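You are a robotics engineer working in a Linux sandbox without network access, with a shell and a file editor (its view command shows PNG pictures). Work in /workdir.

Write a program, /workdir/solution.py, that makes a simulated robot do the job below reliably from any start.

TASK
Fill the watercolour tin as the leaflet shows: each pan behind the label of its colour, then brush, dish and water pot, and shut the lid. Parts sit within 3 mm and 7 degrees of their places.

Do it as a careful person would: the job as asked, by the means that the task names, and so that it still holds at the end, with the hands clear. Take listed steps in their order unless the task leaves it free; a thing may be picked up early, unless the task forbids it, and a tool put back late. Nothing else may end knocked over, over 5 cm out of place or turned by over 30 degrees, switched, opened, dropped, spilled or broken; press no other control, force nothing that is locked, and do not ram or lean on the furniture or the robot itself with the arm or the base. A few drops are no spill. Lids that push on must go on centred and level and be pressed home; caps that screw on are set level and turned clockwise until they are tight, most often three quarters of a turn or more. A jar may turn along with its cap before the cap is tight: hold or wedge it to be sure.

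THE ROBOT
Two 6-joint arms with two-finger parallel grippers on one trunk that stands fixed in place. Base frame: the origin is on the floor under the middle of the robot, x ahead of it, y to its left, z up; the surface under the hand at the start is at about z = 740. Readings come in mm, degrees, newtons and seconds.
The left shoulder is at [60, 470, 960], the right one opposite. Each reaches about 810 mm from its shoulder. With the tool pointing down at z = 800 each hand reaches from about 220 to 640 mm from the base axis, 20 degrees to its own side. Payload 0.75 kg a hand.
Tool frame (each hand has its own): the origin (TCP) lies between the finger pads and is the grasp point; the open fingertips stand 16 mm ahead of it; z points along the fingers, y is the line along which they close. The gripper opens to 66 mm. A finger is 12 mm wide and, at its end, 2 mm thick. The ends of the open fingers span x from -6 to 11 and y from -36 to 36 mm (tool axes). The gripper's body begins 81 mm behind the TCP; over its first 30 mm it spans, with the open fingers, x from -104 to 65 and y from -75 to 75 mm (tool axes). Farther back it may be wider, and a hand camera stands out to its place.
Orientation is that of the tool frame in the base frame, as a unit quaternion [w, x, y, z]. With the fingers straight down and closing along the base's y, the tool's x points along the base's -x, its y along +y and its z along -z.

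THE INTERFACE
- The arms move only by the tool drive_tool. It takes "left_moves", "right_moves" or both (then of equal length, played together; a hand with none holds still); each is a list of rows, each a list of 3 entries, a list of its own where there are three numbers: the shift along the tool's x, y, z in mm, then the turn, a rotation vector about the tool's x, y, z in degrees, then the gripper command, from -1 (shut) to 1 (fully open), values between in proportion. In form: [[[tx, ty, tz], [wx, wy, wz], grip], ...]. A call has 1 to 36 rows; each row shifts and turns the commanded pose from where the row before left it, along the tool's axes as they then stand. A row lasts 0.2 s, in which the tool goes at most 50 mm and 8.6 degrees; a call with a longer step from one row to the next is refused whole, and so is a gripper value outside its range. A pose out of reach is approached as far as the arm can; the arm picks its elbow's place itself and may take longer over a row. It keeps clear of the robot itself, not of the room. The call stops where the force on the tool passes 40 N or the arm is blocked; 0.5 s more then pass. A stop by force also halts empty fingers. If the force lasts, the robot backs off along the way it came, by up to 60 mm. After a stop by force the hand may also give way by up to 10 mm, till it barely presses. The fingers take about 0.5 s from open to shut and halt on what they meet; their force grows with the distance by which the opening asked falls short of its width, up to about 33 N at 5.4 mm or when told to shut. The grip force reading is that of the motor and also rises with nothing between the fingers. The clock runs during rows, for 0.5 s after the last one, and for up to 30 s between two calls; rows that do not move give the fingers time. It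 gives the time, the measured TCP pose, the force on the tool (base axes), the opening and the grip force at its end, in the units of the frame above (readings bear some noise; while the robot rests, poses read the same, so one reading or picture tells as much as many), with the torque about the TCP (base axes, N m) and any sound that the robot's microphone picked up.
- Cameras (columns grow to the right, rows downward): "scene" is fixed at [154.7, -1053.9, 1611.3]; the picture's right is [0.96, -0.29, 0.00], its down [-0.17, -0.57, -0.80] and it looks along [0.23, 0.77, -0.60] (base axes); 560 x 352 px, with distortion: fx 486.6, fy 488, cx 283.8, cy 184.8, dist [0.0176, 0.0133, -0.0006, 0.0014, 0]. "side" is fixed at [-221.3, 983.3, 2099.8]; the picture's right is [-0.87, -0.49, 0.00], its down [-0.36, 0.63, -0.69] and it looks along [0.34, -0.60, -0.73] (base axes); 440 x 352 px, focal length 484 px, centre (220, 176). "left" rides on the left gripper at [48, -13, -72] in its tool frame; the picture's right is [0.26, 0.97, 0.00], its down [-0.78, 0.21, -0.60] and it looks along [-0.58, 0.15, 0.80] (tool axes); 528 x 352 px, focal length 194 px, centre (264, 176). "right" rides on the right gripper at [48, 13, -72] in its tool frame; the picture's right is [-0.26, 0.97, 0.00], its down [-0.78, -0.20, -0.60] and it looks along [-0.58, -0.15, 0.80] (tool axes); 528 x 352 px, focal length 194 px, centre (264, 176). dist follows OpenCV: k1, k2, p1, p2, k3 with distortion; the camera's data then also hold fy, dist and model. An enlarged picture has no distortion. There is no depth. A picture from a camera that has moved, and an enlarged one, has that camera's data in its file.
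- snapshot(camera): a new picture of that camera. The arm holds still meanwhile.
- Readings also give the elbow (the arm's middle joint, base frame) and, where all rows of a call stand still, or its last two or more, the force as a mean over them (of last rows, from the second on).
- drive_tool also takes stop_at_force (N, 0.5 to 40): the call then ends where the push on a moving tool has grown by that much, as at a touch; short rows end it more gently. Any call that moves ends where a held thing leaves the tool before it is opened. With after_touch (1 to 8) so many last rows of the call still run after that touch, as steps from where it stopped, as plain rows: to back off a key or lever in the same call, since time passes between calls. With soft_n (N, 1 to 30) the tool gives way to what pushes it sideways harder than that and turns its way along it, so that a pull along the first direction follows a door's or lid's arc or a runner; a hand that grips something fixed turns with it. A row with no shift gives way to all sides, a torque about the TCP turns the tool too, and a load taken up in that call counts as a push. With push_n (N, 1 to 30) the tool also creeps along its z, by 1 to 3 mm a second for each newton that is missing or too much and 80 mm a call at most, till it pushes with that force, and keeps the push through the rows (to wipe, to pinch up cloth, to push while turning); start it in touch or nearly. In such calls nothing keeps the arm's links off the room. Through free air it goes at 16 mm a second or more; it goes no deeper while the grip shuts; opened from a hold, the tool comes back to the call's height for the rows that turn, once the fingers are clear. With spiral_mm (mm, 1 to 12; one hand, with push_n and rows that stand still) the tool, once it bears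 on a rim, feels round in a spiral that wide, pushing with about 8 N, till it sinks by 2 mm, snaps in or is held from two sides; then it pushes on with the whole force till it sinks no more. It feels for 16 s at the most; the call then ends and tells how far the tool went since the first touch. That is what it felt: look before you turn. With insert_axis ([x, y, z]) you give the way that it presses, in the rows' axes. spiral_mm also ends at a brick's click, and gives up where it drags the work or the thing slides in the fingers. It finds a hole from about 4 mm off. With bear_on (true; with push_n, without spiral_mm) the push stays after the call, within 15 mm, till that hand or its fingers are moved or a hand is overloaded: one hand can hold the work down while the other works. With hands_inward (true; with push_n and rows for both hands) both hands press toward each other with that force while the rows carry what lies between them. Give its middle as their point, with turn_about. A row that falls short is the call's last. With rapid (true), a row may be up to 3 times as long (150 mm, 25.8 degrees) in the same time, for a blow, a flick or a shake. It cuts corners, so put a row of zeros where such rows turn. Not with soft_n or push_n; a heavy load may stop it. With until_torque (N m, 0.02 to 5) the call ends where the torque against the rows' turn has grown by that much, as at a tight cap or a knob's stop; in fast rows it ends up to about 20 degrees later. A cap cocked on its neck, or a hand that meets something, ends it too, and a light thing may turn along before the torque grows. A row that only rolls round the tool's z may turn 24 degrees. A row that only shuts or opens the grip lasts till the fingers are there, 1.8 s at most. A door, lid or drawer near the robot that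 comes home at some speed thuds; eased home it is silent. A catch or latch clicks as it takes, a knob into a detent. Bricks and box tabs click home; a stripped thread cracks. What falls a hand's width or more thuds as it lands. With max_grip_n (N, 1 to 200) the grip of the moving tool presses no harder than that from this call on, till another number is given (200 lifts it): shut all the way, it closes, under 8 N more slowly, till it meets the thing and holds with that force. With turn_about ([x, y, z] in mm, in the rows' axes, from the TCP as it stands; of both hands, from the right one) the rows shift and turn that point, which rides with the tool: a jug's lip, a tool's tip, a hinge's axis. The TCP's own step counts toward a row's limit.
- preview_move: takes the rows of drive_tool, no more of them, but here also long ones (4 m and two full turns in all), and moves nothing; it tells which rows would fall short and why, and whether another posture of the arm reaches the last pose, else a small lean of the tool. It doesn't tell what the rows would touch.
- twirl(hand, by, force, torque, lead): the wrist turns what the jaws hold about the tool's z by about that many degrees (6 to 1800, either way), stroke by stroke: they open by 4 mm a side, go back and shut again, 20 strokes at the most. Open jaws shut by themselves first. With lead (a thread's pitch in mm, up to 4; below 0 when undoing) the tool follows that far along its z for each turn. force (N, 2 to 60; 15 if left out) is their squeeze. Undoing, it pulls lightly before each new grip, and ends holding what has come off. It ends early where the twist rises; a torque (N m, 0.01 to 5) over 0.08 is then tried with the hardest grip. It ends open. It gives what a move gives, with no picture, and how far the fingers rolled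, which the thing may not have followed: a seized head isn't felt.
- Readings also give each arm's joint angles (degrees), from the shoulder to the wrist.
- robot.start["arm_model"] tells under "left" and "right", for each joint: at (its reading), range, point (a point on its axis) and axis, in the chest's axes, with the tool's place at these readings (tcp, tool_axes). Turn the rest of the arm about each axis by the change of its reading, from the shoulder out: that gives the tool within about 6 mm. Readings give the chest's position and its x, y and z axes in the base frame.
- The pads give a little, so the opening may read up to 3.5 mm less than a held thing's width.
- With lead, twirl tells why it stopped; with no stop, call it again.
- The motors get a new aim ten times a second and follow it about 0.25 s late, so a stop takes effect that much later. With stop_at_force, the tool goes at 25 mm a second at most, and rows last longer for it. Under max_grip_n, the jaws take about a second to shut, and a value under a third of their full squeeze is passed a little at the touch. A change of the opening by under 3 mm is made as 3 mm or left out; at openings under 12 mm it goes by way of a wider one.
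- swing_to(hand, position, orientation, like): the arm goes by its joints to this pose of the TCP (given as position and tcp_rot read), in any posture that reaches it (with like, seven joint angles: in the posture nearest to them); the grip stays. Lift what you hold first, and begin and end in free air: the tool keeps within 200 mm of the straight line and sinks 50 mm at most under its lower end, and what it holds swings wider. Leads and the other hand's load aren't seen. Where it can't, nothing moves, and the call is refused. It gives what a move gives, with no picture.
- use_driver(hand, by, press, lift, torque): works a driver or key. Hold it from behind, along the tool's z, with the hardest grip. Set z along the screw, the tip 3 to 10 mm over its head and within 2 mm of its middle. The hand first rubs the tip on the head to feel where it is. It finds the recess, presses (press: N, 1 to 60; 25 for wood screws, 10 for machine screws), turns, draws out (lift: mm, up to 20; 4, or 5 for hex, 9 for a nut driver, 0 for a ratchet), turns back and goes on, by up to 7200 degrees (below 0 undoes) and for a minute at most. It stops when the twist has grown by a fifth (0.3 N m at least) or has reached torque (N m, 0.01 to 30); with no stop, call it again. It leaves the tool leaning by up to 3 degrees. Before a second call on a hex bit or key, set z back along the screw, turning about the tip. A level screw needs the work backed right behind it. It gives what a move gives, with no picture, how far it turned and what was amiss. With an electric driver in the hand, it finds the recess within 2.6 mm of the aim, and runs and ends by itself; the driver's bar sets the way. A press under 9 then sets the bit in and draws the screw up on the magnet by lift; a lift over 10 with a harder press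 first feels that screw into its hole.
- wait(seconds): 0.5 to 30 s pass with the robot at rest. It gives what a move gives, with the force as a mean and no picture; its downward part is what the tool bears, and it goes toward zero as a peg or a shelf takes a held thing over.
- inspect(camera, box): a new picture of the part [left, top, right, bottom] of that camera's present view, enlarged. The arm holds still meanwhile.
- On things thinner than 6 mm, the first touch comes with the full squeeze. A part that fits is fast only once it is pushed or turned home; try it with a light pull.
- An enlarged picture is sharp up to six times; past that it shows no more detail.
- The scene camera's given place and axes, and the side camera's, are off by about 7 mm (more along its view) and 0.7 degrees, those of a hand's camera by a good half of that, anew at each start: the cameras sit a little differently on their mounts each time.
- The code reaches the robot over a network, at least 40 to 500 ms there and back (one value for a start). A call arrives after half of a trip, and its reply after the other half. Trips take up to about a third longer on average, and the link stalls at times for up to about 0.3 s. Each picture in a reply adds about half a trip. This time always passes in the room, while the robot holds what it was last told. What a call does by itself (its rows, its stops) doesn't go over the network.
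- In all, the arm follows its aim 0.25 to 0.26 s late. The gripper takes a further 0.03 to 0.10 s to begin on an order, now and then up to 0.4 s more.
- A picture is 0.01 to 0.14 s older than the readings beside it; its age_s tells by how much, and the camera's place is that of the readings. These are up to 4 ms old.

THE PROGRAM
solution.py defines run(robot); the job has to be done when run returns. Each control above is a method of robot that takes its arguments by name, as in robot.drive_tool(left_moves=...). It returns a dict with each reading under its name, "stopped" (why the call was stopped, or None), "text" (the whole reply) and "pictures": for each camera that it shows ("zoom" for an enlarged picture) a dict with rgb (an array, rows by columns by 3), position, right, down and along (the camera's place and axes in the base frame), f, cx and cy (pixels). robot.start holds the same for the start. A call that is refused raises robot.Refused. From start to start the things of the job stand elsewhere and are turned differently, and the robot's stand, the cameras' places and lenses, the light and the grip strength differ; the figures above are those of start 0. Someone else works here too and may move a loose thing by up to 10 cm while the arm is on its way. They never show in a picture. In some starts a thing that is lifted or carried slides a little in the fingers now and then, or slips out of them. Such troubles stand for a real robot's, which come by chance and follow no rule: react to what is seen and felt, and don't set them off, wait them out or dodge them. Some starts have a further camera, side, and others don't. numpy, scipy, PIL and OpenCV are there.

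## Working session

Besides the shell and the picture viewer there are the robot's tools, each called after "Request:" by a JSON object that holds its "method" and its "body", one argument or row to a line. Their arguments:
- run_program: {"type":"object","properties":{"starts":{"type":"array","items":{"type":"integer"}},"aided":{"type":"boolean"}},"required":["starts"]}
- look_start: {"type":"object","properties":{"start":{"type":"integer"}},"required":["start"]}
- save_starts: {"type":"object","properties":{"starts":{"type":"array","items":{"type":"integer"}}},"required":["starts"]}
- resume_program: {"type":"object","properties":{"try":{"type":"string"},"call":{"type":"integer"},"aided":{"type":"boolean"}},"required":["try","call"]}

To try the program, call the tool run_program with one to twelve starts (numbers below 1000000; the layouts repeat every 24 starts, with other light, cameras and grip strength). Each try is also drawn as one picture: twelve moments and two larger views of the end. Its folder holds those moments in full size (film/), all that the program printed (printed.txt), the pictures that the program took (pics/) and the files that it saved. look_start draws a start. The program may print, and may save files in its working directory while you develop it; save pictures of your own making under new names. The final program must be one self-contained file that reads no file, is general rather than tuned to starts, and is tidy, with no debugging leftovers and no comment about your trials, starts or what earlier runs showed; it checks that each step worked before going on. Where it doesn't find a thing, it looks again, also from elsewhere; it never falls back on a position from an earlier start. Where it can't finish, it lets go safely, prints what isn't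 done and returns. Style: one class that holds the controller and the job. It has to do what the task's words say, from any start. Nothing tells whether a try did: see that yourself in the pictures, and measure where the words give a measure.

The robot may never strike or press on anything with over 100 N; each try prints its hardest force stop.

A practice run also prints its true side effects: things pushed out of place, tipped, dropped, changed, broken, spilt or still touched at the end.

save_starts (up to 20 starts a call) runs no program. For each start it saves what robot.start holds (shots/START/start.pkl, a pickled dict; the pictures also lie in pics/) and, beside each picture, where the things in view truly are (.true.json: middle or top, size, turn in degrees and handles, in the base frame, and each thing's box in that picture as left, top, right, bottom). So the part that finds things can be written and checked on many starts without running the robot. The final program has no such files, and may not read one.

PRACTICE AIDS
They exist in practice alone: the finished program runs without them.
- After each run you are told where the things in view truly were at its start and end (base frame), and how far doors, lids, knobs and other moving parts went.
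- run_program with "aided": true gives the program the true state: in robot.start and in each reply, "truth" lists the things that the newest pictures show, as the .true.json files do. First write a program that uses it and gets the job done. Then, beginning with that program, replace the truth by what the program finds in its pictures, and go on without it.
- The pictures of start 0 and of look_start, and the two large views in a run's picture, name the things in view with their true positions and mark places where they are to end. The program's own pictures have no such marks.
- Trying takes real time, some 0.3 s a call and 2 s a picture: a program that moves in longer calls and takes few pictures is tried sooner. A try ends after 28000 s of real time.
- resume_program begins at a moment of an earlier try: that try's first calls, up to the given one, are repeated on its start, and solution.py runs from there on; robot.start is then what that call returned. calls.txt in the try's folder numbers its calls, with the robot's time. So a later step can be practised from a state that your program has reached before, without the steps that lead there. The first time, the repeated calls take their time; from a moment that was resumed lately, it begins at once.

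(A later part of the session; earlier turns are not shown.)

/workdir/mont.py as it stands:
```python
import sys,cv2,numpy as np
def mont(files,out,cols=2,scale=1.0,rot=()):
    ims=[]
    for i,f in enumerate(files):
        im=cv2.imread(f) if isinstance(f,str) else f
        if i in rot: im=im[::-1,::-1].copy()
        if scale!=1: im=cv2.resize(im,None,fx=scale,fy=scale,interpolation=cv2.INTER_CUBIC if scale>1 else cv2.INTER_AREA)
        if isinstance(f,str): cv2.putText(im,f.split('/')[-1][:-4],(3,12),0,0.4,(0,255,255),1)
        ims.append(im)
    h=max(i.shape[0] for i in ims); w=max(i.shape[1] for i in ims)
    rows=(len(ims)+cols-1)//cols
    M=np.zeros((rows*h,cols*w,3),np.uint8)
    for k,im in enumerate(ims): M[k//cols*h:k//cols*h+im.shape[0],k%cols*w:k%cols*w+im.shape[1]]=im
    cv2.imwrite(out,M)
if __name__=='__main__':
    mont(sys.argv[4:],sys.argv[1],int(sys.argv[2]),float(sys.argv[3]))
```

```bash
cd /workdir; sed -n 420,900p job.py
```

```text
            if self.reaches(arm, pose, REACH - 10) and self.room_by_lid(arm, pose) > 15:
                self.engage(arm)
                if not arm.part:
                    arm.grip = 1.
                self.travel(arm, pose)
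                return self.look(arm, target if zoom else None, zoom)
        return None

    @staticmethod
    def project(view, poses, points):
        poses = inv(view.camera) @ poses
        seen = np.asarray(points, float) @ np.swapaxes(poses[..., :3, :3], -1, -2) + poses[..., None, :3, 3]
        return seen[..., :2] / np.maximum(seen[..., 2:], 1) * view.f + view.centre

    def hidden(self, view, solids=(), holding=False):
        """The part of a picture that the fingers and the given solids cover."""
        solids, y = list(solids), view.opening / 2
        for s in (-1, 1):
            if not holding or s * carry(inv(view.hand), view.camera[:3, 3])[1] > y:
                solids.append((view.hand, [[x, s * (y + out), z] for x, out, z in (
                    (5, 0, 0), (-5, 0, 0), (5, 2, 0), (14, 23, -45), (14, 0, -45), (-24, 0, -50), (-24, 60, -50),
                    (5, 60, -40))]))
        mask = np.zeros(view.rgb.shape[:2], 'u1')
        for pose, points in solids:
            outline = cv2.convexHull(self.project(view, pose, points).clip(-9999, 9999).astype('i4'))
            cv2.fillConvexPoly(mask, outline, 1)
        return mask > 0

    @staticmethod
    def tone(view, kind=PAN):
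        return cv2.GaussianBlur(kind.tone(view.rgb).astype('f4'), (0, 0), .7)

    def colours_at(self, view, pose, points):
        image = (view.rgb * 200. / view.white).astype('f4')
        image[self.hidden(view)] = np.nan
        return sample(image, self.project(view, pose, points))

    def colour_of(self, view, kind, pose):
        """The colour of a part where it has least glare, or None if too little of it shows."""
        seen = self.colours_at(view, pose, kind.patch)
        seen = seen[np.isfinite(seen).all(1)]
        if len(seen) < len(kind.patch) / 3:
            return None
        return np.median(seen[np.argsort(seen.min(1))[:len(seen) // 2]], 0)

    def in_sight(self, view, mask, pose, edges):
        return edges[sample(mask.astype('f4'), self.project(view, pose, edges[:, :3])) == 0]

    def find_edges(self, view, image, pose, edges, reach):
        at, ahead, aside = (self.project(view, pose, edges[:, :3] + .1 * d) for d in (0, edges[:, 3:6], edges[:, 6:]))
        along = (ahead - at) / (norm(ahead - at, axis=1)[:, None] + 1e-9)
        normal = along[:, ::-1] * [-1, 1]
        normal *= np.sign(((aside - at) * normal).sum(1))[:, None]
        steps = np.arange(-reach - 1.5, reach + 1.6, .5)
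        across = at[:, None] + steps[:, None] * normal[:, None]
        profile = sum(sample(image, across + k * along[:, None]) for k in (-1.5, -.5, .5, 1.5)) / 4
        seen = np.isfinite(profile).all(1)
        profile = np.nan_to_num(profile)
        rise = profile[:, 4:] - profile[:, :-4]
        contrast = (rise / ((profile[:, 4:] + profile[:, :-4]) / 2 + 10))[:, 1:-1]
        peak = (rise[:, 1:-1] >= rise[:, :-2]) & (rise[:, 1:-1] > rise[:, 2:]) & (contrast > .035)
        score = peak * np.sqrt(contrast.clip(0, .35)) * np.exp(-.5 * (steps[3:-3] / reach) ** 2)
        best, rows = score.argmax(1), np.arange(len(edges))
        a, b, c = (rise[rows, best + k] for k in range(3))
        shift = steps[best + 3] + .25 * (a - c) / np.minimum(a - 2 * b + c, -1e-6)
        return at + shift[:, None] * normal, normal, seen & (score[rows, best] > 0)

    def fit(self, view, image, guess, start, edges, reaches, spread):
        """Lays an edge model on a picture. Returns its pose and how many, and what share, of its points fit."""
        def shifted(x):
            return guess @ frame(x[3:], turn(x[:3]))

        def misses(x):
            return np.r_[((self.project(view, shifted(x), edges[found, :3]) - at[found]) * normal[found]).sum(1),
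                         x / spread]

        if len(edges) < 12:
            return start, 0, 0.
        x = np.r_[turn_of(inv(guess) @ start), (inv(guess) @ start)[:3, 3]]
        for reach in reaches:
            at, normal, found = self.find_edges(view, image, shifted(x), edges, reach)
            x = least_squares(misses, x, loss='cauchy', f_scale=max(reach / 5, .4), max_nfev=8).x
        hits = int((np.abs(misses(x)[:-6]) < 1.3).sum())
        return shifted(x), hits, hits / len(edges)

    def contrast(self, view, image, poses, edges, width):
        bright, dark = (sample(image, self.project(view, poses, edges[:, :3] + s * width * edges[:, 6:]))
                        for s in (1, -1))
        return np.nan_to_num(np.log((bright + 10) / (dark + 10)).clip(-.4, .4)).mean(1)

    def search(self, score, pose, spread, count):
        """The best scoring pose around a guess; spread gives three turns and three shifts."""
        def poses(xs):
            shifts = np.tile(np.eye(4), (len(xs), 1, 1))
            shifts[:, :3, :3], shifts[:, :3, 3] = turn(xs[:, :3]), xs[:, 3:]
            return pose @ shifts

        xs = self.random.normal(size=(count, 6)) * spread
        xs[0] = 0
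        for k in range(9):
            scores = np.concatenate([score(poses(xs[first:first + 4000])) for first in range(0, len(xs), 4000)])
            best = xs[np.argsort(-scores)[:25]]
            noise = self.random.normal(size=(400, 6)) * np.minimum(spread, [4, 4, 4, 10, 10, 10]) * .5 * .72 ** k
            xs = np.vstack([best, best[self.random.integers(0, 25, 400)] + noise])
        return poses(best[:1])[0], scores.max()

    def see_part(self, view, kind, guess, tilt, yaw, shift, height, holding=False):
        """The pose of a part near a guess, with the given uncertainties, or None if it is not there."""
        spread = np.array([tilt * (kind is not BRUSH), tilt, yaw * (kind is not POT), shift, shift, height]) + .01
        image, mask = self.tone(view, kind), self.hidden(view, holding=holding)
        edges = kind.edges(carry(inv(guess), view.camera[:3, 3]))
        masked = np.where(mask, np.nan, image)
        pose, _ = self.search(lambda poses: self.contrast(view, masked, poses, edges[::2], .6), guess, spread,
                              int(2000 + 200 * shift ** 2))
        pose, hits, share = self.fit(view, image, guess, pose, self.in_sight(view, mask, pose, edges), (4, 3, 2),
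                                     spread / 2)
        return pose if hits >= 40 and share > .62 else None

    def paint_match(self, view, image, poses, paint):
        seen = sample(image, self.project(view, poses, paint[:, :3]))
        valid, wanted = np.isfinite(seen[..., :1]), chroma(paint[:, 3:])
        count = valid.sum(1, keepdims=True) + 1e-3
        seen = np.nan_to_num(seen)
        a = (seen - seen.sum(1, keepdims=True) / count) * valid
        b = (wanted - (wanted * valid).sum(1, keepdims=True) / count) * valid
        match = (a * b).sum((1, 2)) / np.sqrt((a * a).sum((1, 2)) * (b * b).sum((1, 2)) + 9)
        return match * (count[:, 0, 0] / len(wanted)) ** .1

    def see_tin(self, view, tilt, yaw, shift, height, solids=()):
        """The pose of the tin, by the colours of its labels and then by its edges, or None if it is not there."""
        seated = [part for part in self.parts if part.seated]
        paint = np.vstack([TIN_PAINT] + [[[*point, *part.paint] for point in carry(part.slot, part.kind.patch[::4])]
                                         for part in seated if part.kind is PAN])
        colours = chroma(cv2.GaussianBlur(view.rgb, (0, 0), 1))
        colours[self.hidden(view, solids)] = np.nan
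        below = carry(inv(self.tin), carry(view.camera, [0, 0, 60])) * [1, 0, 0] + [0, -20, 0]
        pivot = frame(below.clip(-100, 100))
        guess = level([*carry(self.tin, pivot[:3, 3])[:2], INSERT], yaw_of(self.tin))
        pose, match = self.search(lambda poses: self.paint_match(view, colours, poses @ inv(pivot), paint), guess,
                                  np.array([tilt, tilt, yaw, shift, shift, height]), int(2500 + 10 * shift ** 2))
        solids = [*solids] + [(pose @ inv(pivot) @ part.slot, corners(*part.kind.size[:2], part.kind.seat))
                              for part in seated]
        mask = cv2.dilate(self.hidden(view, solids).astype('u1'), np.ones((7, 7)))
        edges = self.in_sight(view, mask, pose @ inv(pivot), TIN_EDGES) - np.r_[pivot[:3, 3], np.zeros(6)]
        pose, hits, share = self.fit(view, self.tone(view), guess, pose, edges, (8, 5, 3, 2),
                                     np.array([tilt, tilt, 25, 50, 50, height]))
        return pose @ inv(pivot) if match > .6 and hits >= 40 and share > .55 else None

    def candidates(self, view, kind, middle, count):
        """The places in a picture where the outline of a kind of part fits best, with their scores."""
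        steps = np.arange(-220., 221)
        grid = np.stack([*np.meshgrid(middle[0] + steps, middle[1] + steps), np.full((441, 441), kind.top)], -1)
        image = np.where(self.hidden(view), np.nan, np.log(self.tone(view, kind) + 10))
        slopes = np.nan_to_num(np.gradient(sample(image, self.project(view, np.eye(4), grid))))
        slopes /= np.hypot(norm(slopes, axis=0), .06)
        best, yaws = np.zeros(grid.shape[:2]), np.zeros(grid.shape[:2])
        edges, half = kind.edges(np.array([0, 0, 300.])), int(kind.size[0] * .6)
        for yaw in range(0, kind.period, 3):
            spin = turn([0, 0, yaw])
            columns, rows = (edges[:, :3] @ spin.T + half).round().astype(int).T[:2]
            kernels = np.zeros((2, 2 * half + 1, 2 * half + 1), 'f4')
            np.add.at(kernels, (slice(None), rows, columns), (edges[:, 6:] @ spin.T).T[1::-1] / len(edges))
            score = sum(cv2.filter2D(slope, -1, kernel) for slope, kernel in zip(slopes, kernels))
            yaws[score > best], best = yaw, np.maximum(best, score)
        for _ in range(count):
            row, column = np.unravel_index(best.argmax(), best.shape)
            yield level(grid[row, column], yaws[row, column]), best[row, column]
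            cv2.circle(best, (int(column), int(row)), int(kind.size[0] / 2), 0, -1)

    # Calibration

    def calibrate_eye(self, arm):
        """Finds where the hand's camera sits by the fingertips that it shows."""
        view = self.look(arm, self.hand(arm)[:3, 3], 2.2)
        image, y = self.tone(view, POT), arm.opening / 2 - .26
        edges = np.vstack([edge for s in (-1, 1) for edge in (
            line([4.94, s * y, 0], [-4.94, s * y, 0], [0, -.7 * s, .7], 14),
            line([4.94, s * (y + 2), 0], [7.7, s * (y + 8.1), -14], [1, 0, .3], 14),
            line([-4.94, s * y, 0], [-9.84, s * (y + 1.33), -14], [-.5, -.85 * s, 0], 14))])
        pose, _ = self.search(lambda poses: self.contrast(view, image, poses, edges[::2], 1.2), view.hand,
                              np.array([0, 0, 0, 7, 7, 7]), 20000)
        pose, hits, _ = self.fit(view, image, view.hand, pose, edges, (6, 4, 3, 2), np.array([.2, .2, .2, 25, 25, 25]))
        return hits, inv(pose) @ view.camera

    def calibrate_joints(self, arm, sightings):
        """Finds the errors of the joint readings that make all sightings agree on one level tin."""
        def misses(x):
            tin, out = level([x[6], x[7], INSERT + x[9]], x[8]), [x[:6] / 3.5, [x[9] / .5]]
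            for joints, seen in sightings:
                pose = self.forward(arm, joints + x[:6])[0] @ TIPS
                error = inv(tin) @ pose @ seen
                out += [error[:3, 3], turn_of(error) / .3, (pose - self.forward(arm, joints)[0] @ TIPS)[:3, 3] / 12]
            return np.concatenate(out)

        tin = self.hand(arm, sightings[-1][0]) @ sightings[-1][1]
        x = least_squares(misses, np.r_[arm.offset, tin[:2, 3], yaw_of(tin), 0], loss='soft_l1').x
        arm.offset, self.tin = x[:6], level([x[6], x[7], INSERT], x[8])

    def calibrate(self, arm):
        eyes = []
        for x, y in ((410, 0), (410, 130), (330, 260), (330, -60)):
            if max((hits for hits, _ in eyes), default=0) < 70:
                self.look_from_above(arm, np.array([x, y * arm.side, INSERT]), 330, 0)
                eyes.append(self.calibrate_eye(arm))
        hits, arm.eye = max(eyes, key=lambda eye: eye[0])
        if hits < 50:
            raise Trouble('the %s camera does not show the fingertips' % arm.name)
        for _ in range(3):
            view = self.survey_tin(arm)
            sightings = [(arm.joints, inv(view.hand) @ self.tin)]
            grey = self.project(view, self.tin, lattice(range(-120, 121, 20), (20, 30), (0,)))
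            arm.white = np.nanmedian(sample(view.rgb.astype('f4'), grey), 0)
            self.calibrate_joints(arm, sightings)
            for x, distance, yaw, lean in ((60, 200, 90, 0), (10, 170, 90, 28), (60, 180, 45, 0)):
                view = self.look_from_above(arm, carry(self.tin, [-x * arm.side, -25, 0]), distance, -yaw * arm.side,
                                            least_lean=lean)
                if view:
                    tin = self.see_tin(view, 2, 3, 10, 6)
                    if tin is None or gap(tin, self.tin)[0] > 25:
                        break
                    sightings.append((arm.joints, inv(view.hand) @ tin))
                    self.calibrate_joints(arm, sightings)
            else:
                return
        raise Trouble('the tin does not keep still')

    # Finding things

    def survey_tin(self, arm):
        """Finds the tin from high above, wherever it stands, and keeps the picture of the mat around it."""
        for x, y in ((0, 0), (0, 110), (0, -110), (-90, 0), (90, 0), (0, 220), (0, -220)):
            target = np.array([self.tin[0, 3] + x - 55, self.tin[1, 3] + y, INSERT])
            view = self.look_from_above(arm, target, 320, yaw_of(self.tin) + 90 - 15 * arm.side)
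            tin = self.see_tin(view, 2, 14, 60, 4, self.load(arm)) if view else None
            if tin is not None:
                self.tin, self.surveyed, self.mat = tin, tin, view
                return view
        raise Trouble('the tin is not to be seen')

    def load(self, arm):
        return [(self.hand(arm) @ arm.hold, corners(*arm.part.kind.size))] if arm.part else []

    def over_tin(self, place, margin=0):
        x, y, _ = carry(inv(self.tin), place)
        return abs(x) < 135 + margin and -83 - margin < y < 200

    def may_lie_at(self, part, pose):
        """Empty wells look much like parts, so the tin is searched only for a part that was lost over it."""
        return not self.over_tin(pose[:3, 3]) or (
            part.pose is None and part.last is not None and self.over_tin(part.last, 50)
            and all(gap(pose, ghost)[0] > 20 for ghost in part.ghosts))

    def scan(self, view, middle):
        """Notes the loose parts that a picture shows."""
        loose = [part for part in self.parts if not part.seated]
        found = []
        for model, kind, count, least in ((PAN, PAN, 14, .45), (PALE_PAN, PAN, 20, .72), (DISH, DISH, 5, .72),
                                          (POT, POT, 4, .68), (BRUSH, BRUSH, 2, .62)):
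            owners = [part for part in loose if part.kind is kind and (model is not PALE_PAN or part.name == 'white')]
            if any(part.pose is None or kind is PAN for part in owners):
                for pose, score in self.candidates(view, model, middle, count):
                    colour = self.colour_of(view, kind, pose) if score > least else None
                    if colour is not None and any(colour_misfit(colour, part.paint) < 28 and self.may_lie_at(part, pose)
                                                  for part in owners):
                        found.append(SimpleNamespace(kind=kind, pose=pose, colour=colour, doubt=20 * (1 - score)))
        things = []
        for thing in sorted(found, key=lambda thing: thing.doubt):
            others = [other.pose for other in things] + [self.tin @ part.slot for part in self.parts if part.seated]
            if all(norm((thing.pose - other)[:2, 3]) > 16 for other in others):
                things.append(thing)
        self.name_things(things)

    def name_things(self, things):
        """Gives each loose part the thing, newly seen or known, that has its colour."""
        loose, things = [part for part in self.parts if not part.seated], list(things)
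        for part in loose:
            if part.pose is not None:
                same = [thing for thing in things if thing.kind is part.kind and gap(thing.pose, part.pose)[0] < 22]
                for thing in same:
                    thing.colour = min(thing.colour, part.colour, key=np.min)
                if not same:
                    things.append(SimpleNamespace(kind=part.kind, pose=part.pose, colour=part.colour, doubt=8))
        costs = np.full((len(loose), len(things) + len(loose)), 38.)
        for (i, part), (k, thing) in product(enumerate(loose), enumerate(things)):
            costs[i, k] = colour_misfit(thing.colour, part.paint) + thing.doubt + 99 * (thing.kind is not part.kind)
        for part, k in zip(loose, linear_sum_assignment(costs)[1]):
            part.pose, part.colour = (things[k].pose, things[k].colour) if k < len(things) else (None, None)

    def scan_at(self, x, y):
        target = np.array([x, y, BOARD])
        arm = self.nearest_arm(target)
        view = self.look_from_above(arm, target, 270, -105 * arm.side, 1.5)
        if view:
            self.scan(view, target)

    def find(self, part):
        """Looks for a part, first around where it last was and then all over the table."""
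        places = [(x, self.tin[1, 3] + y) for y in (305, -305, 200, -200, 420, -420, 90, -90) for x in (340, 540)]
        if part.last is not None:
            around = [(0, 0), (-70, 70), (70, -70), (70, 70), (-70, -70)]
            places = [part.last[:2] + shift for shift in around] + sorted(places, key=lambda p: norm(p - part.last[:2]))
        for x, y in places:
            self.scan_at(x, y)
            if part.pose is not None:
                return
        raise Trouble('it is not to be seen')

    def lose(self, part, place):
        part.pose, part.last, part.seated = None, place[:3, 3], False

    # Planning

    @staticmethod
    def width(kind, hold):
        return float(np.abs(hold[1, :2]) @ kind.size[:2]) if kind in (PAN, DISH) else kind.size[1]

    def strain(self, arm, hand):
        """How awkward a pose is: a hand works best upright, with its camera on the side of its shoulder."""
        wrist = self.wrist(arm, hand)
        if norm(wrist) > REACH:
            return np.inf
        tilt = tilt_of(hand)
        return tilt + 2 * max(tilt - 25, 0) + 4 * (1 + hand[:2, 0] @ wrist[:2] / norm(wrist[:2]))

    def crowding(self, arm, part, hand, opening):
        """How much a pose lacks room for the fingers and the hand."""
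        if not self.reaches(arm, hand):
            return np.inf
        points = self.hull(hand, opening)
        boxes = [(self.tin @ pose, size) for pose, size in TIN_WALLS]
        boxes += [(self.tin @ other.slot if other.seated else other.pose, other.kind.size) for other in self.parts
                  if other is not part and (other.seated or other.pose is not None)]
        room = min(distance_to_box(points, *box) for box in boxes)
        return 8 * max(3 - room, 0) + 3 * max(14 - distance_to_box(points, self.lid(LID_OPEN), LID_SIZE), 0)

    def free_spots(self, part):
        """Places on the bare mat in front of the tin where one hand can leave a part for the other, with costs."""
        length, width, height = part.kind.size
        ground = lattice(np.arange(-length / 2 - 6, length / 2 + 7, 4), np.linspace(-12 - width / 2, 12 + width / 2, 12),
                         (-height,))
        finisher, spots = self.nearest_arm(carry(self.tin, part.slot[:3, 3])), []
        for x, y, yaw in product(range(-120, 121, 30), (-112, -128), (0, 30, -30)):
            spot = level([*carry(self.tin, [x, y, 0])[:2], TABLE + height], yaw_of(self.tin) + yaw)
            red, green, blue = self.colours_at(self.mat, spot, ground).T + 15
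            taken = any(other is not part and other.pose is not None and not other.seated
                        and distance_to_box(carry(spot, ground), other.pose, other.kind.size) < 8 for other in self.parts)
            if np.mean(green > 1.08 * np.sqrt(red * blue)) > .97 and not taken:
                stretch = norm(spot[:2, 3] - finisher.points[1, :2])
                spots.append((35 + 40 * part.relays + .35 * max(stretch - 570, 0) + .05 * abs(yaw) - .1 * (y + 112), spot))
        return spots

    def destination(self, arm, part, hold, spots, limit=np.inf):
        """The best place to bring a part held like this: its cost, its pose and whether it is the part's slot."""
        options = []
        for cost, place, home in [(0, self.tin @ part.slot, True)] + [(*spot, False) for spot in spots]:
            for alike in part.kind.alike if cost < limit else ():
                hand = place @ alike @ inv(hold)
                outside = max(abs(carry(inv(self.tin), carry(hand, arm.eye[:3, 3]))[0]) - 110, 0) if home else 0
                options.append((cost + self.strain(arm, hand) + .08 * outside, hand, place @ alike, home))
        best = limit, None, False
        for cost, hand, place, home in sorted(options, key=lambda option: option[0]):
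            if cost < best[0]:
                cost += self.crowding(arm, part, raised(hand, 2), self.width(part.kind, hold) + 8)
                best = min(best, (cost, place, home), key=lambda option: option[0])
        return best

    def plan(self, part, spots):
        """The best way to take a part: the arm, the hand's pose on the part, and whether it then goes home."""
        kind, options = part.kind, []
        floor = BOARD if part.pose[2, 3] - kind.size[2] > TABLE + 5 else TABLE
        for arm, side, lean in product(self.arms, kind.sides, (0, 8, 15, 20, 25, 30, 35, 40)):
            grasp = frame([kind.grip[0], 0, 0]) @ side @ frame([0, 0, kind.grip[2] + 5 * np.sin(np.radians(lean))],
                                                               pointing_down(0, lean))
            width = self.width(kind, inv(grasp))
            options.append((.3 * self.strain(arm, part.pose @ grasp) + .6 * (width - kind.size[1]), arm, grasp, width))
        best = 200, None, None, False
        for cost, arm, grasp, width in sorted(options, key=lambda option: option[0]):
            if cost < best[0]:
                hand = part.pose @ grasp
                cost += self.crowding(arm, part, hand, width + 12)
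                cost += 8 * max(floor - self.hull(hand, width + 12)[:, 2].min(), 0) * (kind is BRUSH)
                more, place, home = self.destination(arm, part, inv(grasp), spots, best[0] - cost)
                if place is not None:
                    best = cost + more, arm, grasp, home
        return best

    def mat_spots(self, arm, part):
        if gap(self.surveyed, self.tin)[0] > 25:
            self.survey_tin(arm)
        return self.free_spots(part)

    # Picking and placing

    def fetch(self, part):
        """Finds a part, makes sure of it from close by and lifts it."""
        if part.pose is None:
            self.find(part)
        kind = part.kind
        cost, arm, grasp, _ = self.plan(part, [])
        if cost > 35:
            cost, arm, grasp, _ = self.plan(part, self.mat_spots(self.arm, part))
        if arm is None:
            self.lose(part, part.pose)
            raise Trouble('no hand can take it')
        self.engage(arm)
        width = self.width(kind, inv(grasp))
        arm.grip = (width + 12) / 33 - 1
        self.travel(arm, self.within_reach(arm, raised(part.pose @ grasp, 45)))
        self.confirm(arm, part, 6, 7, 4)
        for _ in range(3):
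            self.ease(arm, raised(part.pose @ grasp, 15))
            before = part.pose
            self.confirm(arm, part, 1, 1.5, 1)
            if gap(before, part.pose)[0] < 4:
                break
        if norm(self.ease(arm, part.pose @ grasp, .15)) > 4.5:
            self.lose(part, part.pose)
            raise Trouble('the fingers did not get down beside it')
        arm.part, arm.hold, part.last = part, inv(self.hand(arm)) @ part.pose, part.pose[:3, 3]
        self.set_opening(arm, 0)
        self.check_grip(arm)
        self.move(arm, self.within_reach(arm, raised(self.hand(arm), 30)), step=12)
        self.see_hold(arm, self.look(arm, self.hand(arm)[:3, 3], 1.5 if kind is BRUSH else 2))

    def confirm(self, arm, part, yaw, shift, height):
        """Measures a loose part from close by and checks its colour."""
        view = self.look(arm, part.pose[:3, 3], 1.4 if part.kind is BRUSH else 2)
        pose = self.see_part(view, part.kind, part.pose, .3 + min(tilt_of(part.pose), 2), yaw, shift, height)
        if pose is None:
            pose = self.see_part(view, part.kind, part.pose, 6, 8, 9, 5)
        if pose is None or self.over_tin(pose[:3, 3]) and pose[2, 3] < INSERT + part.kind.seat - 4:
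            part.ghosts.append(part.pose)
            self.lose(part, part.pose)
            raise Trouble('it is not where it was')
        part.pose, colour = pose, self.colour_of(view, part.kind, pose)
        if colour is not None and part.kind is PAN:
            self.name_things([SimpleNamespace(kind=PAN, pose=pose, colour=colour, doubt=0)])
            if part.pose is not pose:
                raise Trouble('the pan that was taken for it has another colour')

    def check_grip(self, arm):
        if abs(arm.opening + 1 - self.width(arm.part.kind, arm.hold)) > 4:
            raise Trouble('it is not properly in the fingers')

    def see_hold(self, arm, view):
        """Measures how the part sits in the fingers, where it may have slid."""
        self.check_grip(arm)
        for tilt, yaw, shift, height in ((1.5, 1, 1.5, 1), (8, 2, 5, 4)):
            pose = self.see_part(view, arm.part.kind, view.hand @ arm.hold, tilt, yaw, shift, height, holding=True)
            if pose is not None:
                arm.hold = inv(view.hand) @ pose
                return True
        return False

    def see_both(self, arm, shift):
        """Measures the held part and the tin in one picture. Returns how far the tin is from where it was thought."""
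        view = self.look(arm, carry(self.hand(arm), [15, 0, 0]), 1.4)
        self.see_hold(arm, view)
        tin = self.see_tin(view, 1, shift / 3, shift, 3, self.load(arm))
        if tin is None:
            self.survey_tin(arm)
            return np.inf
        moved, self.tin = norm(carry(tin, arm.part.slot[:3, 3]) - carry(self.tin, arm.part.slot[:3, 3])), tin
        return moved

    def deliver(self, arm):
        """Brings the held part home or, if this hand cannot, to where the other hand can take it."""
        part = arm.part
        for _ in range(5):
            cost, place, home = self.destination(arm, part, arm.hold, [])
            if cost > 35:
                cost, place, home = self.destination(arm, part, arm.hold, self.mat_spots(arm, part))
            if place is None:
                break
            alike = inv(part.slot) @ inv(self.tin) @ place
            over = inv(self.tin) @ place
            over[1:3, 3] = -35 if home else -70, part.kind.size[2] + 32
            self.travel(arm, self.within_reach(arm, self.tin @ over @ inv(arm.hold)))
            if self.see_both(arm, 9) > 20:
                continue
            if not home:
```

```bash
cd /workdir; cat devbase.py devrun.py ld.py show.py lagan.py
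```

```text
from job import *
from devrun import *
import traceback,sys,time
def rel(A,B): D=inv(A)@B; return f'{D[:3,3].round(1)} {turn_of(D).round(1)}'
def tr(P,n):
    if n not in P.truth or 'tin' not in P.truth: return ''
    t=P.truth[n]; tin=P.truth['tin']; T=level(tin['centre'][:2]+[0],tin['yaw'])
    return f"TRUE {t['centre']} tilt {t['tilt']} off {(carry(inv(T),t['centre'])[:2]-SLOTS[n]).round(1)} dyaw {(t['yaw']-tin['yaw']+45)%90-45} tin {tin['centre'][:2]} {tin['yaw']}"
class Dev(Job):
    def __init__(s,robot):
        s.moves=[]; s.views=[]; s.tag=''; s.f=open('trace.txt','w'); super().__init__(robot)
    def say(s,*a): print(f'[{s.robot.n} v{len(s.views)-1} {s.robot.last.get("clock",0):.0f}s]',*a,file=s.f,flush=True)
    def ease(s,arm,g,*a,**k):
        q=arm.joints.copy(); e=super().ease(arm,g,*a,**k); s.moves.append((arm.name,q,arm.joints.copy(),g,e,arm.lag.copy(),sys._getframe(1).f_code.co_name)); s.say('  ease',sys._getframe(1).f_code.co_name,f'z{g[2,3]:.1f}',e.round(1)); return e
    def look(s,arm,*a,**k):
        v=super().look(arm,*a,**k); v.arm=arm.name; v.truth=dict(s.robot.truth); v.tag=s.tag+' '+sys._getframe(1).f_code.co_name; v.call=s.robot.n; v.fits=[]; v.calls=[]; s.views.append(v); return v
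    def fit(s,view,image,guess,start,edges,*a):
        r=super().fit(view,image,guess,start,edges,*a); s.lastfit=r
        if hasattr(view,'fits'): view.fits.append((r[0],edges))
        return r
    def search(s,*a): r=super().search(*a); s.lastscore=r[1]; return r
    def see_part(s,view,kind,guess,*a,**k):
        r=super().see_part(view,kind,guess,*a,**k); p,h,sh=s.lastfit
        view.calls.append(('part',[n for n,x in KINDS.items() if x is kind][0],guess,a,k,r))
        s.say('  part',sys._getframe(1).f_code.co_name,'OK' if r is not None else 'FAIL',h,round(sh,2),round(float(s.lastscore),2),rel(guess,p),f'z{p[2,3]:.1f}'); return r
    def see_tin(s,view,*a,**k):
        g=s.tin; r=super().see_tin(view,*a,**k); p,h,sh=s.lastfit
        view.calls.append(('tin',[x.seated for x in s.parts],g,a,k,r))
        s.say('  tin',sys._getframe(1).f_code.co_name,'OK' if r is not None else 'FAIL',h,round(sh,2),round(float(s.lastscore),2),rel(g,r) if r is not None else '',f'z{p[2,3]:.1f} tilt{tilt_of(p):.1f}'); return r
    def calibrate_eye(s,arm): r=super().calibrate_eye(arm); s.say('eye',arm.name,r[0],r[1][:3,3].round(1)); return r
    def calibrate(s,arm): s.tag='cal'; super().calibrate(arm); s.say('offsets',arm.offset.round(1),arm.white); s.tag='scan'
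    def scan(s,*a):
        super().scan(*a); s.say('scan',' '.join(f'{p.name}:{p.pose[0,3]:.0f},{p.pose[1,3]:.0f},{yaw_of(p.pose):.0f}/{colour_misfit(p.colour,p.paint):.0f}' for p in s.parts if p.pose is not None and not p.seated))
    def plan(s,part,spots):
        t=time.time(); r=super().plan(part,spots); s.say(' plan',len(spots),round(r[0],1),r[1] and (r[1].name,round(tilt_of(r[2])),round(yaw_of(r[2]))),r[3],f'{time.time()-t:.1f}s'); return r
    def install(s,part): s.tag=part.name; s.say('INSTALL',part.name); super().install(part)
    def is_home(s,part,pose):
        r=super().is_home(part,pose); s.say(' HOME' if r else ' NOT HOME',part.name,rel(s.tin@part.slot,pose),tr(s.robot,part.name)); return r
    def back_off(s): s.say('TROUBLE',sys.exc_info()[1],s.arm.opening); super().back_off()
KINDS=dict(PAN=PAN,DISH=DISH,POT=POT,BRUSH=BRUSH,PALE_PAN=PALE_PAN)
def main(robot,exp=lambda j,P:j.run(),cls=Dev):
    P=Proxy(robot); j=cls(P); t=time.time()
    try: exp(j,P)
    except Exception: traceback.print_exc(file=sys.stdout)
    for a in j.arms: a.part=None
    P.save(moves=j.moves,views=j.views,arms=j.arms)
    print('not seated:',[p.name for p in j.parts if not p.seated],'shut',j.shut,f'real {time.time()-t:.0f}s cpu {time.process_time():.0f}s')
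import pickle, numpy as np, time
np.set_printoptions(precision=2,suppress=True,linewidth=200)
class Proxy:
    def __init__(s,robot):
        s._r=robot; s.start=robot.start; s.Refused=robot.Refused; s.log=[]; s.n=0; s.truth={}; s.last=robot.start; s._t(robot.start)
    def _t(s,r):
        for t in r.get('truth') or []: s.truth[t['name'].replace(' refill pan','').split()[-1]]=t
    def __getattr__(s,n):
        f=getattr(s._r,n)
        def g(**kw):
            s.n+=1; r=f(**kw); s.log.append((n,kw,{k:v for k,v in r.items() if k not in('pictures','truth')})); s._t(r)
            if 'left_position' in r: s.last=r
            return r
        return g
    def save(s,**extra): pickle.dump(dict(start=s.start,log=s.log,**extra),open('log.pkl','wb'))
from job import *
import pickle,sys,glob
from mont import mont
np.set_printoptions(precision=2,suppress=True,linewidth=200)
def load(run):
    L=pickle.load(open(sorted(glob.glob(f'/workdir/runs/{run}*/log.pkl'),key=len)[0],'rb'))
    class R: start=L['start']
    return L,Job(R)
def draw(j,v,T,E,k=1,col=(0,255,255),im=None):
    if im is None: im=cv2.resize(v.rgb[...,::-1],None,fx=k,fy=k,interpolation=cv2.INTER_CUBIC)
    for u in j.project(v,T,E[:,:3])*k:
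        if np.abs(u).max()<5000: cv2.circle(im,(int(u[0]),int(u[1])),0 if k==1 else 1,col,-1)
    return im
from ld import *
def show(L,j,idx,cols=3,out='pics/m.png',scale=1):
    ims=[]
    for i in idx:
        v=L['views'][i]; im=v.rgb[...,::-1].copy()
        for k,(p,e) in enumerate(getattr(v,'fits',[])):
            if len(e): draw(j,v,p,e,im=im,col=[(0,255,255),(0,0,255),(255,0,255),(255,255,0)][k%4])
        cv2.putText(im,f'{i} {v.tag}',(4,14),0,.5,(0,255,255)); ims.append(im)
    mont(ims,out,cols,scale)
if __name__=='__main__':
    L,j=load(sys.argv[1]); idx=[int(a) for a in sys.argv[2:]]; show(L,j,idx,3 if len(idx)!=4 else 2)
from ld import *
import matplotlib; matplotlib.use('Agg'); import matplotlib.pyplot as plt
L,j=load(sys.argv[1])
fig,ax=plt.subplots(2,6,figsize=(20,8))
for r,arm in enumerate(L['arms']):
    rows=[];prev=np.array([[.1, 1., .85, .12, .2, .2], [-.1, -.3, -.15, -.12, -.2, -.2]])
    for n,q0,q1,g,e,lag,who in L['moves']:
        if n!=arm.name: continue
        w=j.joints_for(arm,g,q0); way=np.clip((w-q0)/.04,-1,1)
        wr=j.wrist(arm,g); b,f=prev+np.outer([.0029,.0013],[0,norm(wr[:2]),0,0,0,0]); cmd=w-(b+f)/2-way*(f-b)/2
        if g[2,3]>(760 if who=='insert' else 750): rows.append(np.r_[w-q0,q1-cmd,q1-w,g[2,3],norm(wr)])
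        prev=lag
    R=np.array(rows); print(arm.name,len(R),np.median(np.abs(R[:,12:18]),0))
    for k in range(6):
        ax[r,k].scatter(R[:,k].clip(-3,3),R[:,6+k],c=R[:,19],s=8); ax[r,k].grid(); ax[r,k].set_title(f'{arm.name} j{k} (reached - command) vs step')
plt.tight_layout(); plt.savefig('pics/m.png',dpi=80)
```

```bash
cd /workdir; sed -n 900,1020p job.py; ls runs/019*; grep -n "INSTALL" runs/019*/trace.txt
```

```text
            if not home:
                return self.set_down(arm, level([*carry(self.tin, (inv(self.tin) @ place)[:3, 3])[:2], place[2, 3]], 0)
                                     @ frame(rotation=place[:3, :3]))
            if self.insert(arm, alike):
                return self.release(arm, alike)
        raise Trouble('it could not be brought to its place')

    def insert(self, arm, alike):
        """Lowers the held part into its slot. Returns whether it went in."""
        part = arm.part

        def goal(height, shift=(0, 0)):
            return self.tin @ frame([*shift, part.kind.size[2] - part.kind.seat + height]) @ part.slot @ alike @ inv(arm.hold)

        depth = part.kind.size[2] - part.kind.seat
        self.move(arm, self.within_reach(arm, goal(22)))
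        for shift in ((0, 0), (0, 0), (1.5, 0), (-1.5, 0), (0, 1.3), (0, -1.3)):
            for _ in range(3):
                self.ease(arm, goal(11, shift))
                moved = self.see_both(arm, 3)
                if moved > 20:
                    return False
                if moved < 5:
                    break
            miss = self.ease(arm, goal(3, shift))
            bias = np.zeros(3)
            for _ in range(2):
                if norm(miss[:2]) > 1.1:
                    bias = bias - miss * [.6, .6, 0]
                    self.ease(arm, frame(bias) @ goal(10, shift), 0)
                    miss = self.ease(arm, frame(bias) @ goal(3, shift), .15) + bias
            if self.ease(arm, frame(bias) @ goal(-depth - .5, shift), 0)[2] < 3.5:
                return True
        raise Trouble('it does not go into its slot')

    def let_go(self, arm):
        part, pose = arm.part, self.hand(arm) @ arm.hold
        self.set_opening(arm, self.width(part.kind, arm.hold) + 8)
        arm.part, part.pose, part.last = None, pose, pose[:3, 3]
        self.move(arm, self.within_reach(arm, raised(self.hand(arm), 15)), step=5)
        arm.grip = 1.
        self.move(arm, self.within_reach(arm, raised(self.hand(arm), 25)), step=12)

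    def set_down(self, arm, place):
        part = arm.part
        self.move(arm, self.within_reach(arm, raised(place @ inv(arm.hold), 35)), raised(place @ inv(arm.hold), 15))
        self.ease(arm, raised(place @ inv(arm.hold), -2.5), 0)
        self.let_go(arm)
        part.pose, part.relays = level([*part.pose[:2, 3], place[2, 3]], yaw_of(part.pose)), part.relays + 1
        self.confirm(arm, part, 2, 3, 2)

    def release(self, arm, alike):
        """Lets the part go in its slot and checks that it is home."""
        part = arm.part
        self.let_go(arm)
        view = self.look(arm, carry(self.tin, part.slot[:3, 3]), 1.5)
        part.pose = self.tin @ part.slot @ (np.eye(4) if part.kind is BRUSH else alike)
        pose = self.see_part(view, part.kind, part.pose, 4, 2, 2, 2.5)
        if pose is None:
            self.lose(part, part.pose)
            raise Trouble('it is not to be seen in its slot')
        tin = self.see_tin(view, 1, 1, 3, 3, [(pose, corners(*part.kind.size[:2], part.kind.seat + 2))])
        self.tin, part.pose = self.tin if tin is None else tin, pose
        part.seated = self.is_home(part, pose)

    def is_home(self, part, pose):
        error = inv(self.tin @ part.slot) @ pose
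        return norm(error[:2, 3]) < 2.8 and error[2, 3] < 2.2 and tilt_of(error) < (1.8 if part.kind is BRUSH else 4.5)

    def back_off(self):
        """Gets the working arm free after a mishap and notes a part that it has lost."""
        arm = self.arm
        self.anchor(arm)
        part = arm.part
        if part and abs(arm.opening + 1 - self.width(part.kind, arm.hold)) > 4:
            self.set_opening(arm, min(self.width(part.kind, arm.hold), 40) + 14 if arm.opening < 40 else 66)
            self.lose(part, self.hand(arm))
            arm.part = None
        hand = self.hand(arm)
        self.move(arm, self.within_reach(arm, raised(hand, max(TRAVEL + 5 - hand[2, 3], 5))), step=10)

    def persist(self, name, step, done, attempts):
        """Repeats a step until it has worked."""
        for _ in range(attempts):
            try:
                if not done():
                    step()
            except (Trouble, self.robot.Refused) as trouble:
                print('%s: %s' % (name, trouble))
                try:
                    self.back_off()
                except (Trouble, self.robot.Refused):
                    self.anchor(self.arm)
        return done()

    def install(self, part):
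        if not self.arm.part:
            self.fetch(part)
        self.deliver(self.arm)

    # The job

    def run(self):
        for arm in self.arms:
            self.anchor(arm)
        for arm in self.arms[::-1]:
            self.calibrate(arm)
            for x in (390, 530):
                self.scan_at(x, self.tin[1, 3] + 305 * arm.side)
        for part in self.parts:
            self.persist(part.name, lambda: self.install(part), lambda: part.seated, 8)
        for arm in self.arms:
            self.park(arm)


def run(robot):
    Job(robot).run()
calls.txt
film
film.png
log.pkl
pics
printed.txt
solution.py
trace.txt
17:[34 v15 71s] INSTALL blue
36:[55 v21 115s] INSTALL teal
76:[94 v30 204s] INSTALL green
98:[118 v37 254s] INSTALL brown
102:[120 v37 258s] INSTALL brown
107:[125 v38 272s] INSTALL brown
112:[129 v39 280s] INSTALL brown
117:[133 v40 287s] INSTALL brown
122:[137 v41 294s] INSTALL brown
127:[141 v42 301s] INSTALL brown
132:[145 v43 309s] INSTALL brown
137:[149 v44 316s] INSTALL white
141:[151 v44 319s] INSTALL white
146:[155 v45 326s] INSTALL white
151:[159 v46 334s] INSTALL white
156:[163 v47 341s] INSTALL white
161:[167 v48 349s] INSTALL white
166:[171 v49 356s] INSTALL white
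171:[175 v50 363s] INSTALL white
176:[179 v51 371s] INSTALL yellow
195:[200 v57 412s] INSTALL orange
251:[253 v67 539s] INSTALL orange
299:[296 v74 643s] INSTALL orange
345:[337 v81 742s] INSTALL orange
356:[348 v84 763s] INSTALL red
375:[369 v90 804s] INSTALL pink
394:[390 v97 847s] INSTALL pink
416:[414 v104 897s] INSTALL purple
451:[449 v112 974s] INSTALL brush
489:[494 v130 1070s] INSTALL brush
521:[531 v145 1151s] INSTALL brush
553:[568 v160 1232s] INSTALL brush
585:[605 v175 1314s] INSTALL brush
617:[642 v190 1395s] INSTALL brush
649:[679 v205 1475s] INSTALL brush
681:[716 v220 1556s] INSTALL brush
713:[753 v235 1637s] INSTALL dish
745:[790 v250 1718s] INSTALL dish
777:[827 v265 1799s] INSTALL dish
809:[864 v280 1880s] INSTALL dish
841:[901 v295 1961s] INSTALL dish
873:[938 v310 2042s] INSTALL dish
905:[975 v325 2123s] INSTALL dish
937:[1012 v340 2205s] INSTALL dish
969:[1049 v355 2286s] INSTALL pot
982:[1065 v360 2319s] INSTALL pot
1020:[1110 v378 2408s] INSTALL pot
1052:[1147 v393 2484s] INSTALL pot
1084:[1184 v408 2558s] INSTALL pot
1116:[1221 v423 2632s] INSTALL pot
1148:[1258 v438 2706s] INSTALL pot
1180:[1295 v453 2780s] INSTALL pot
```

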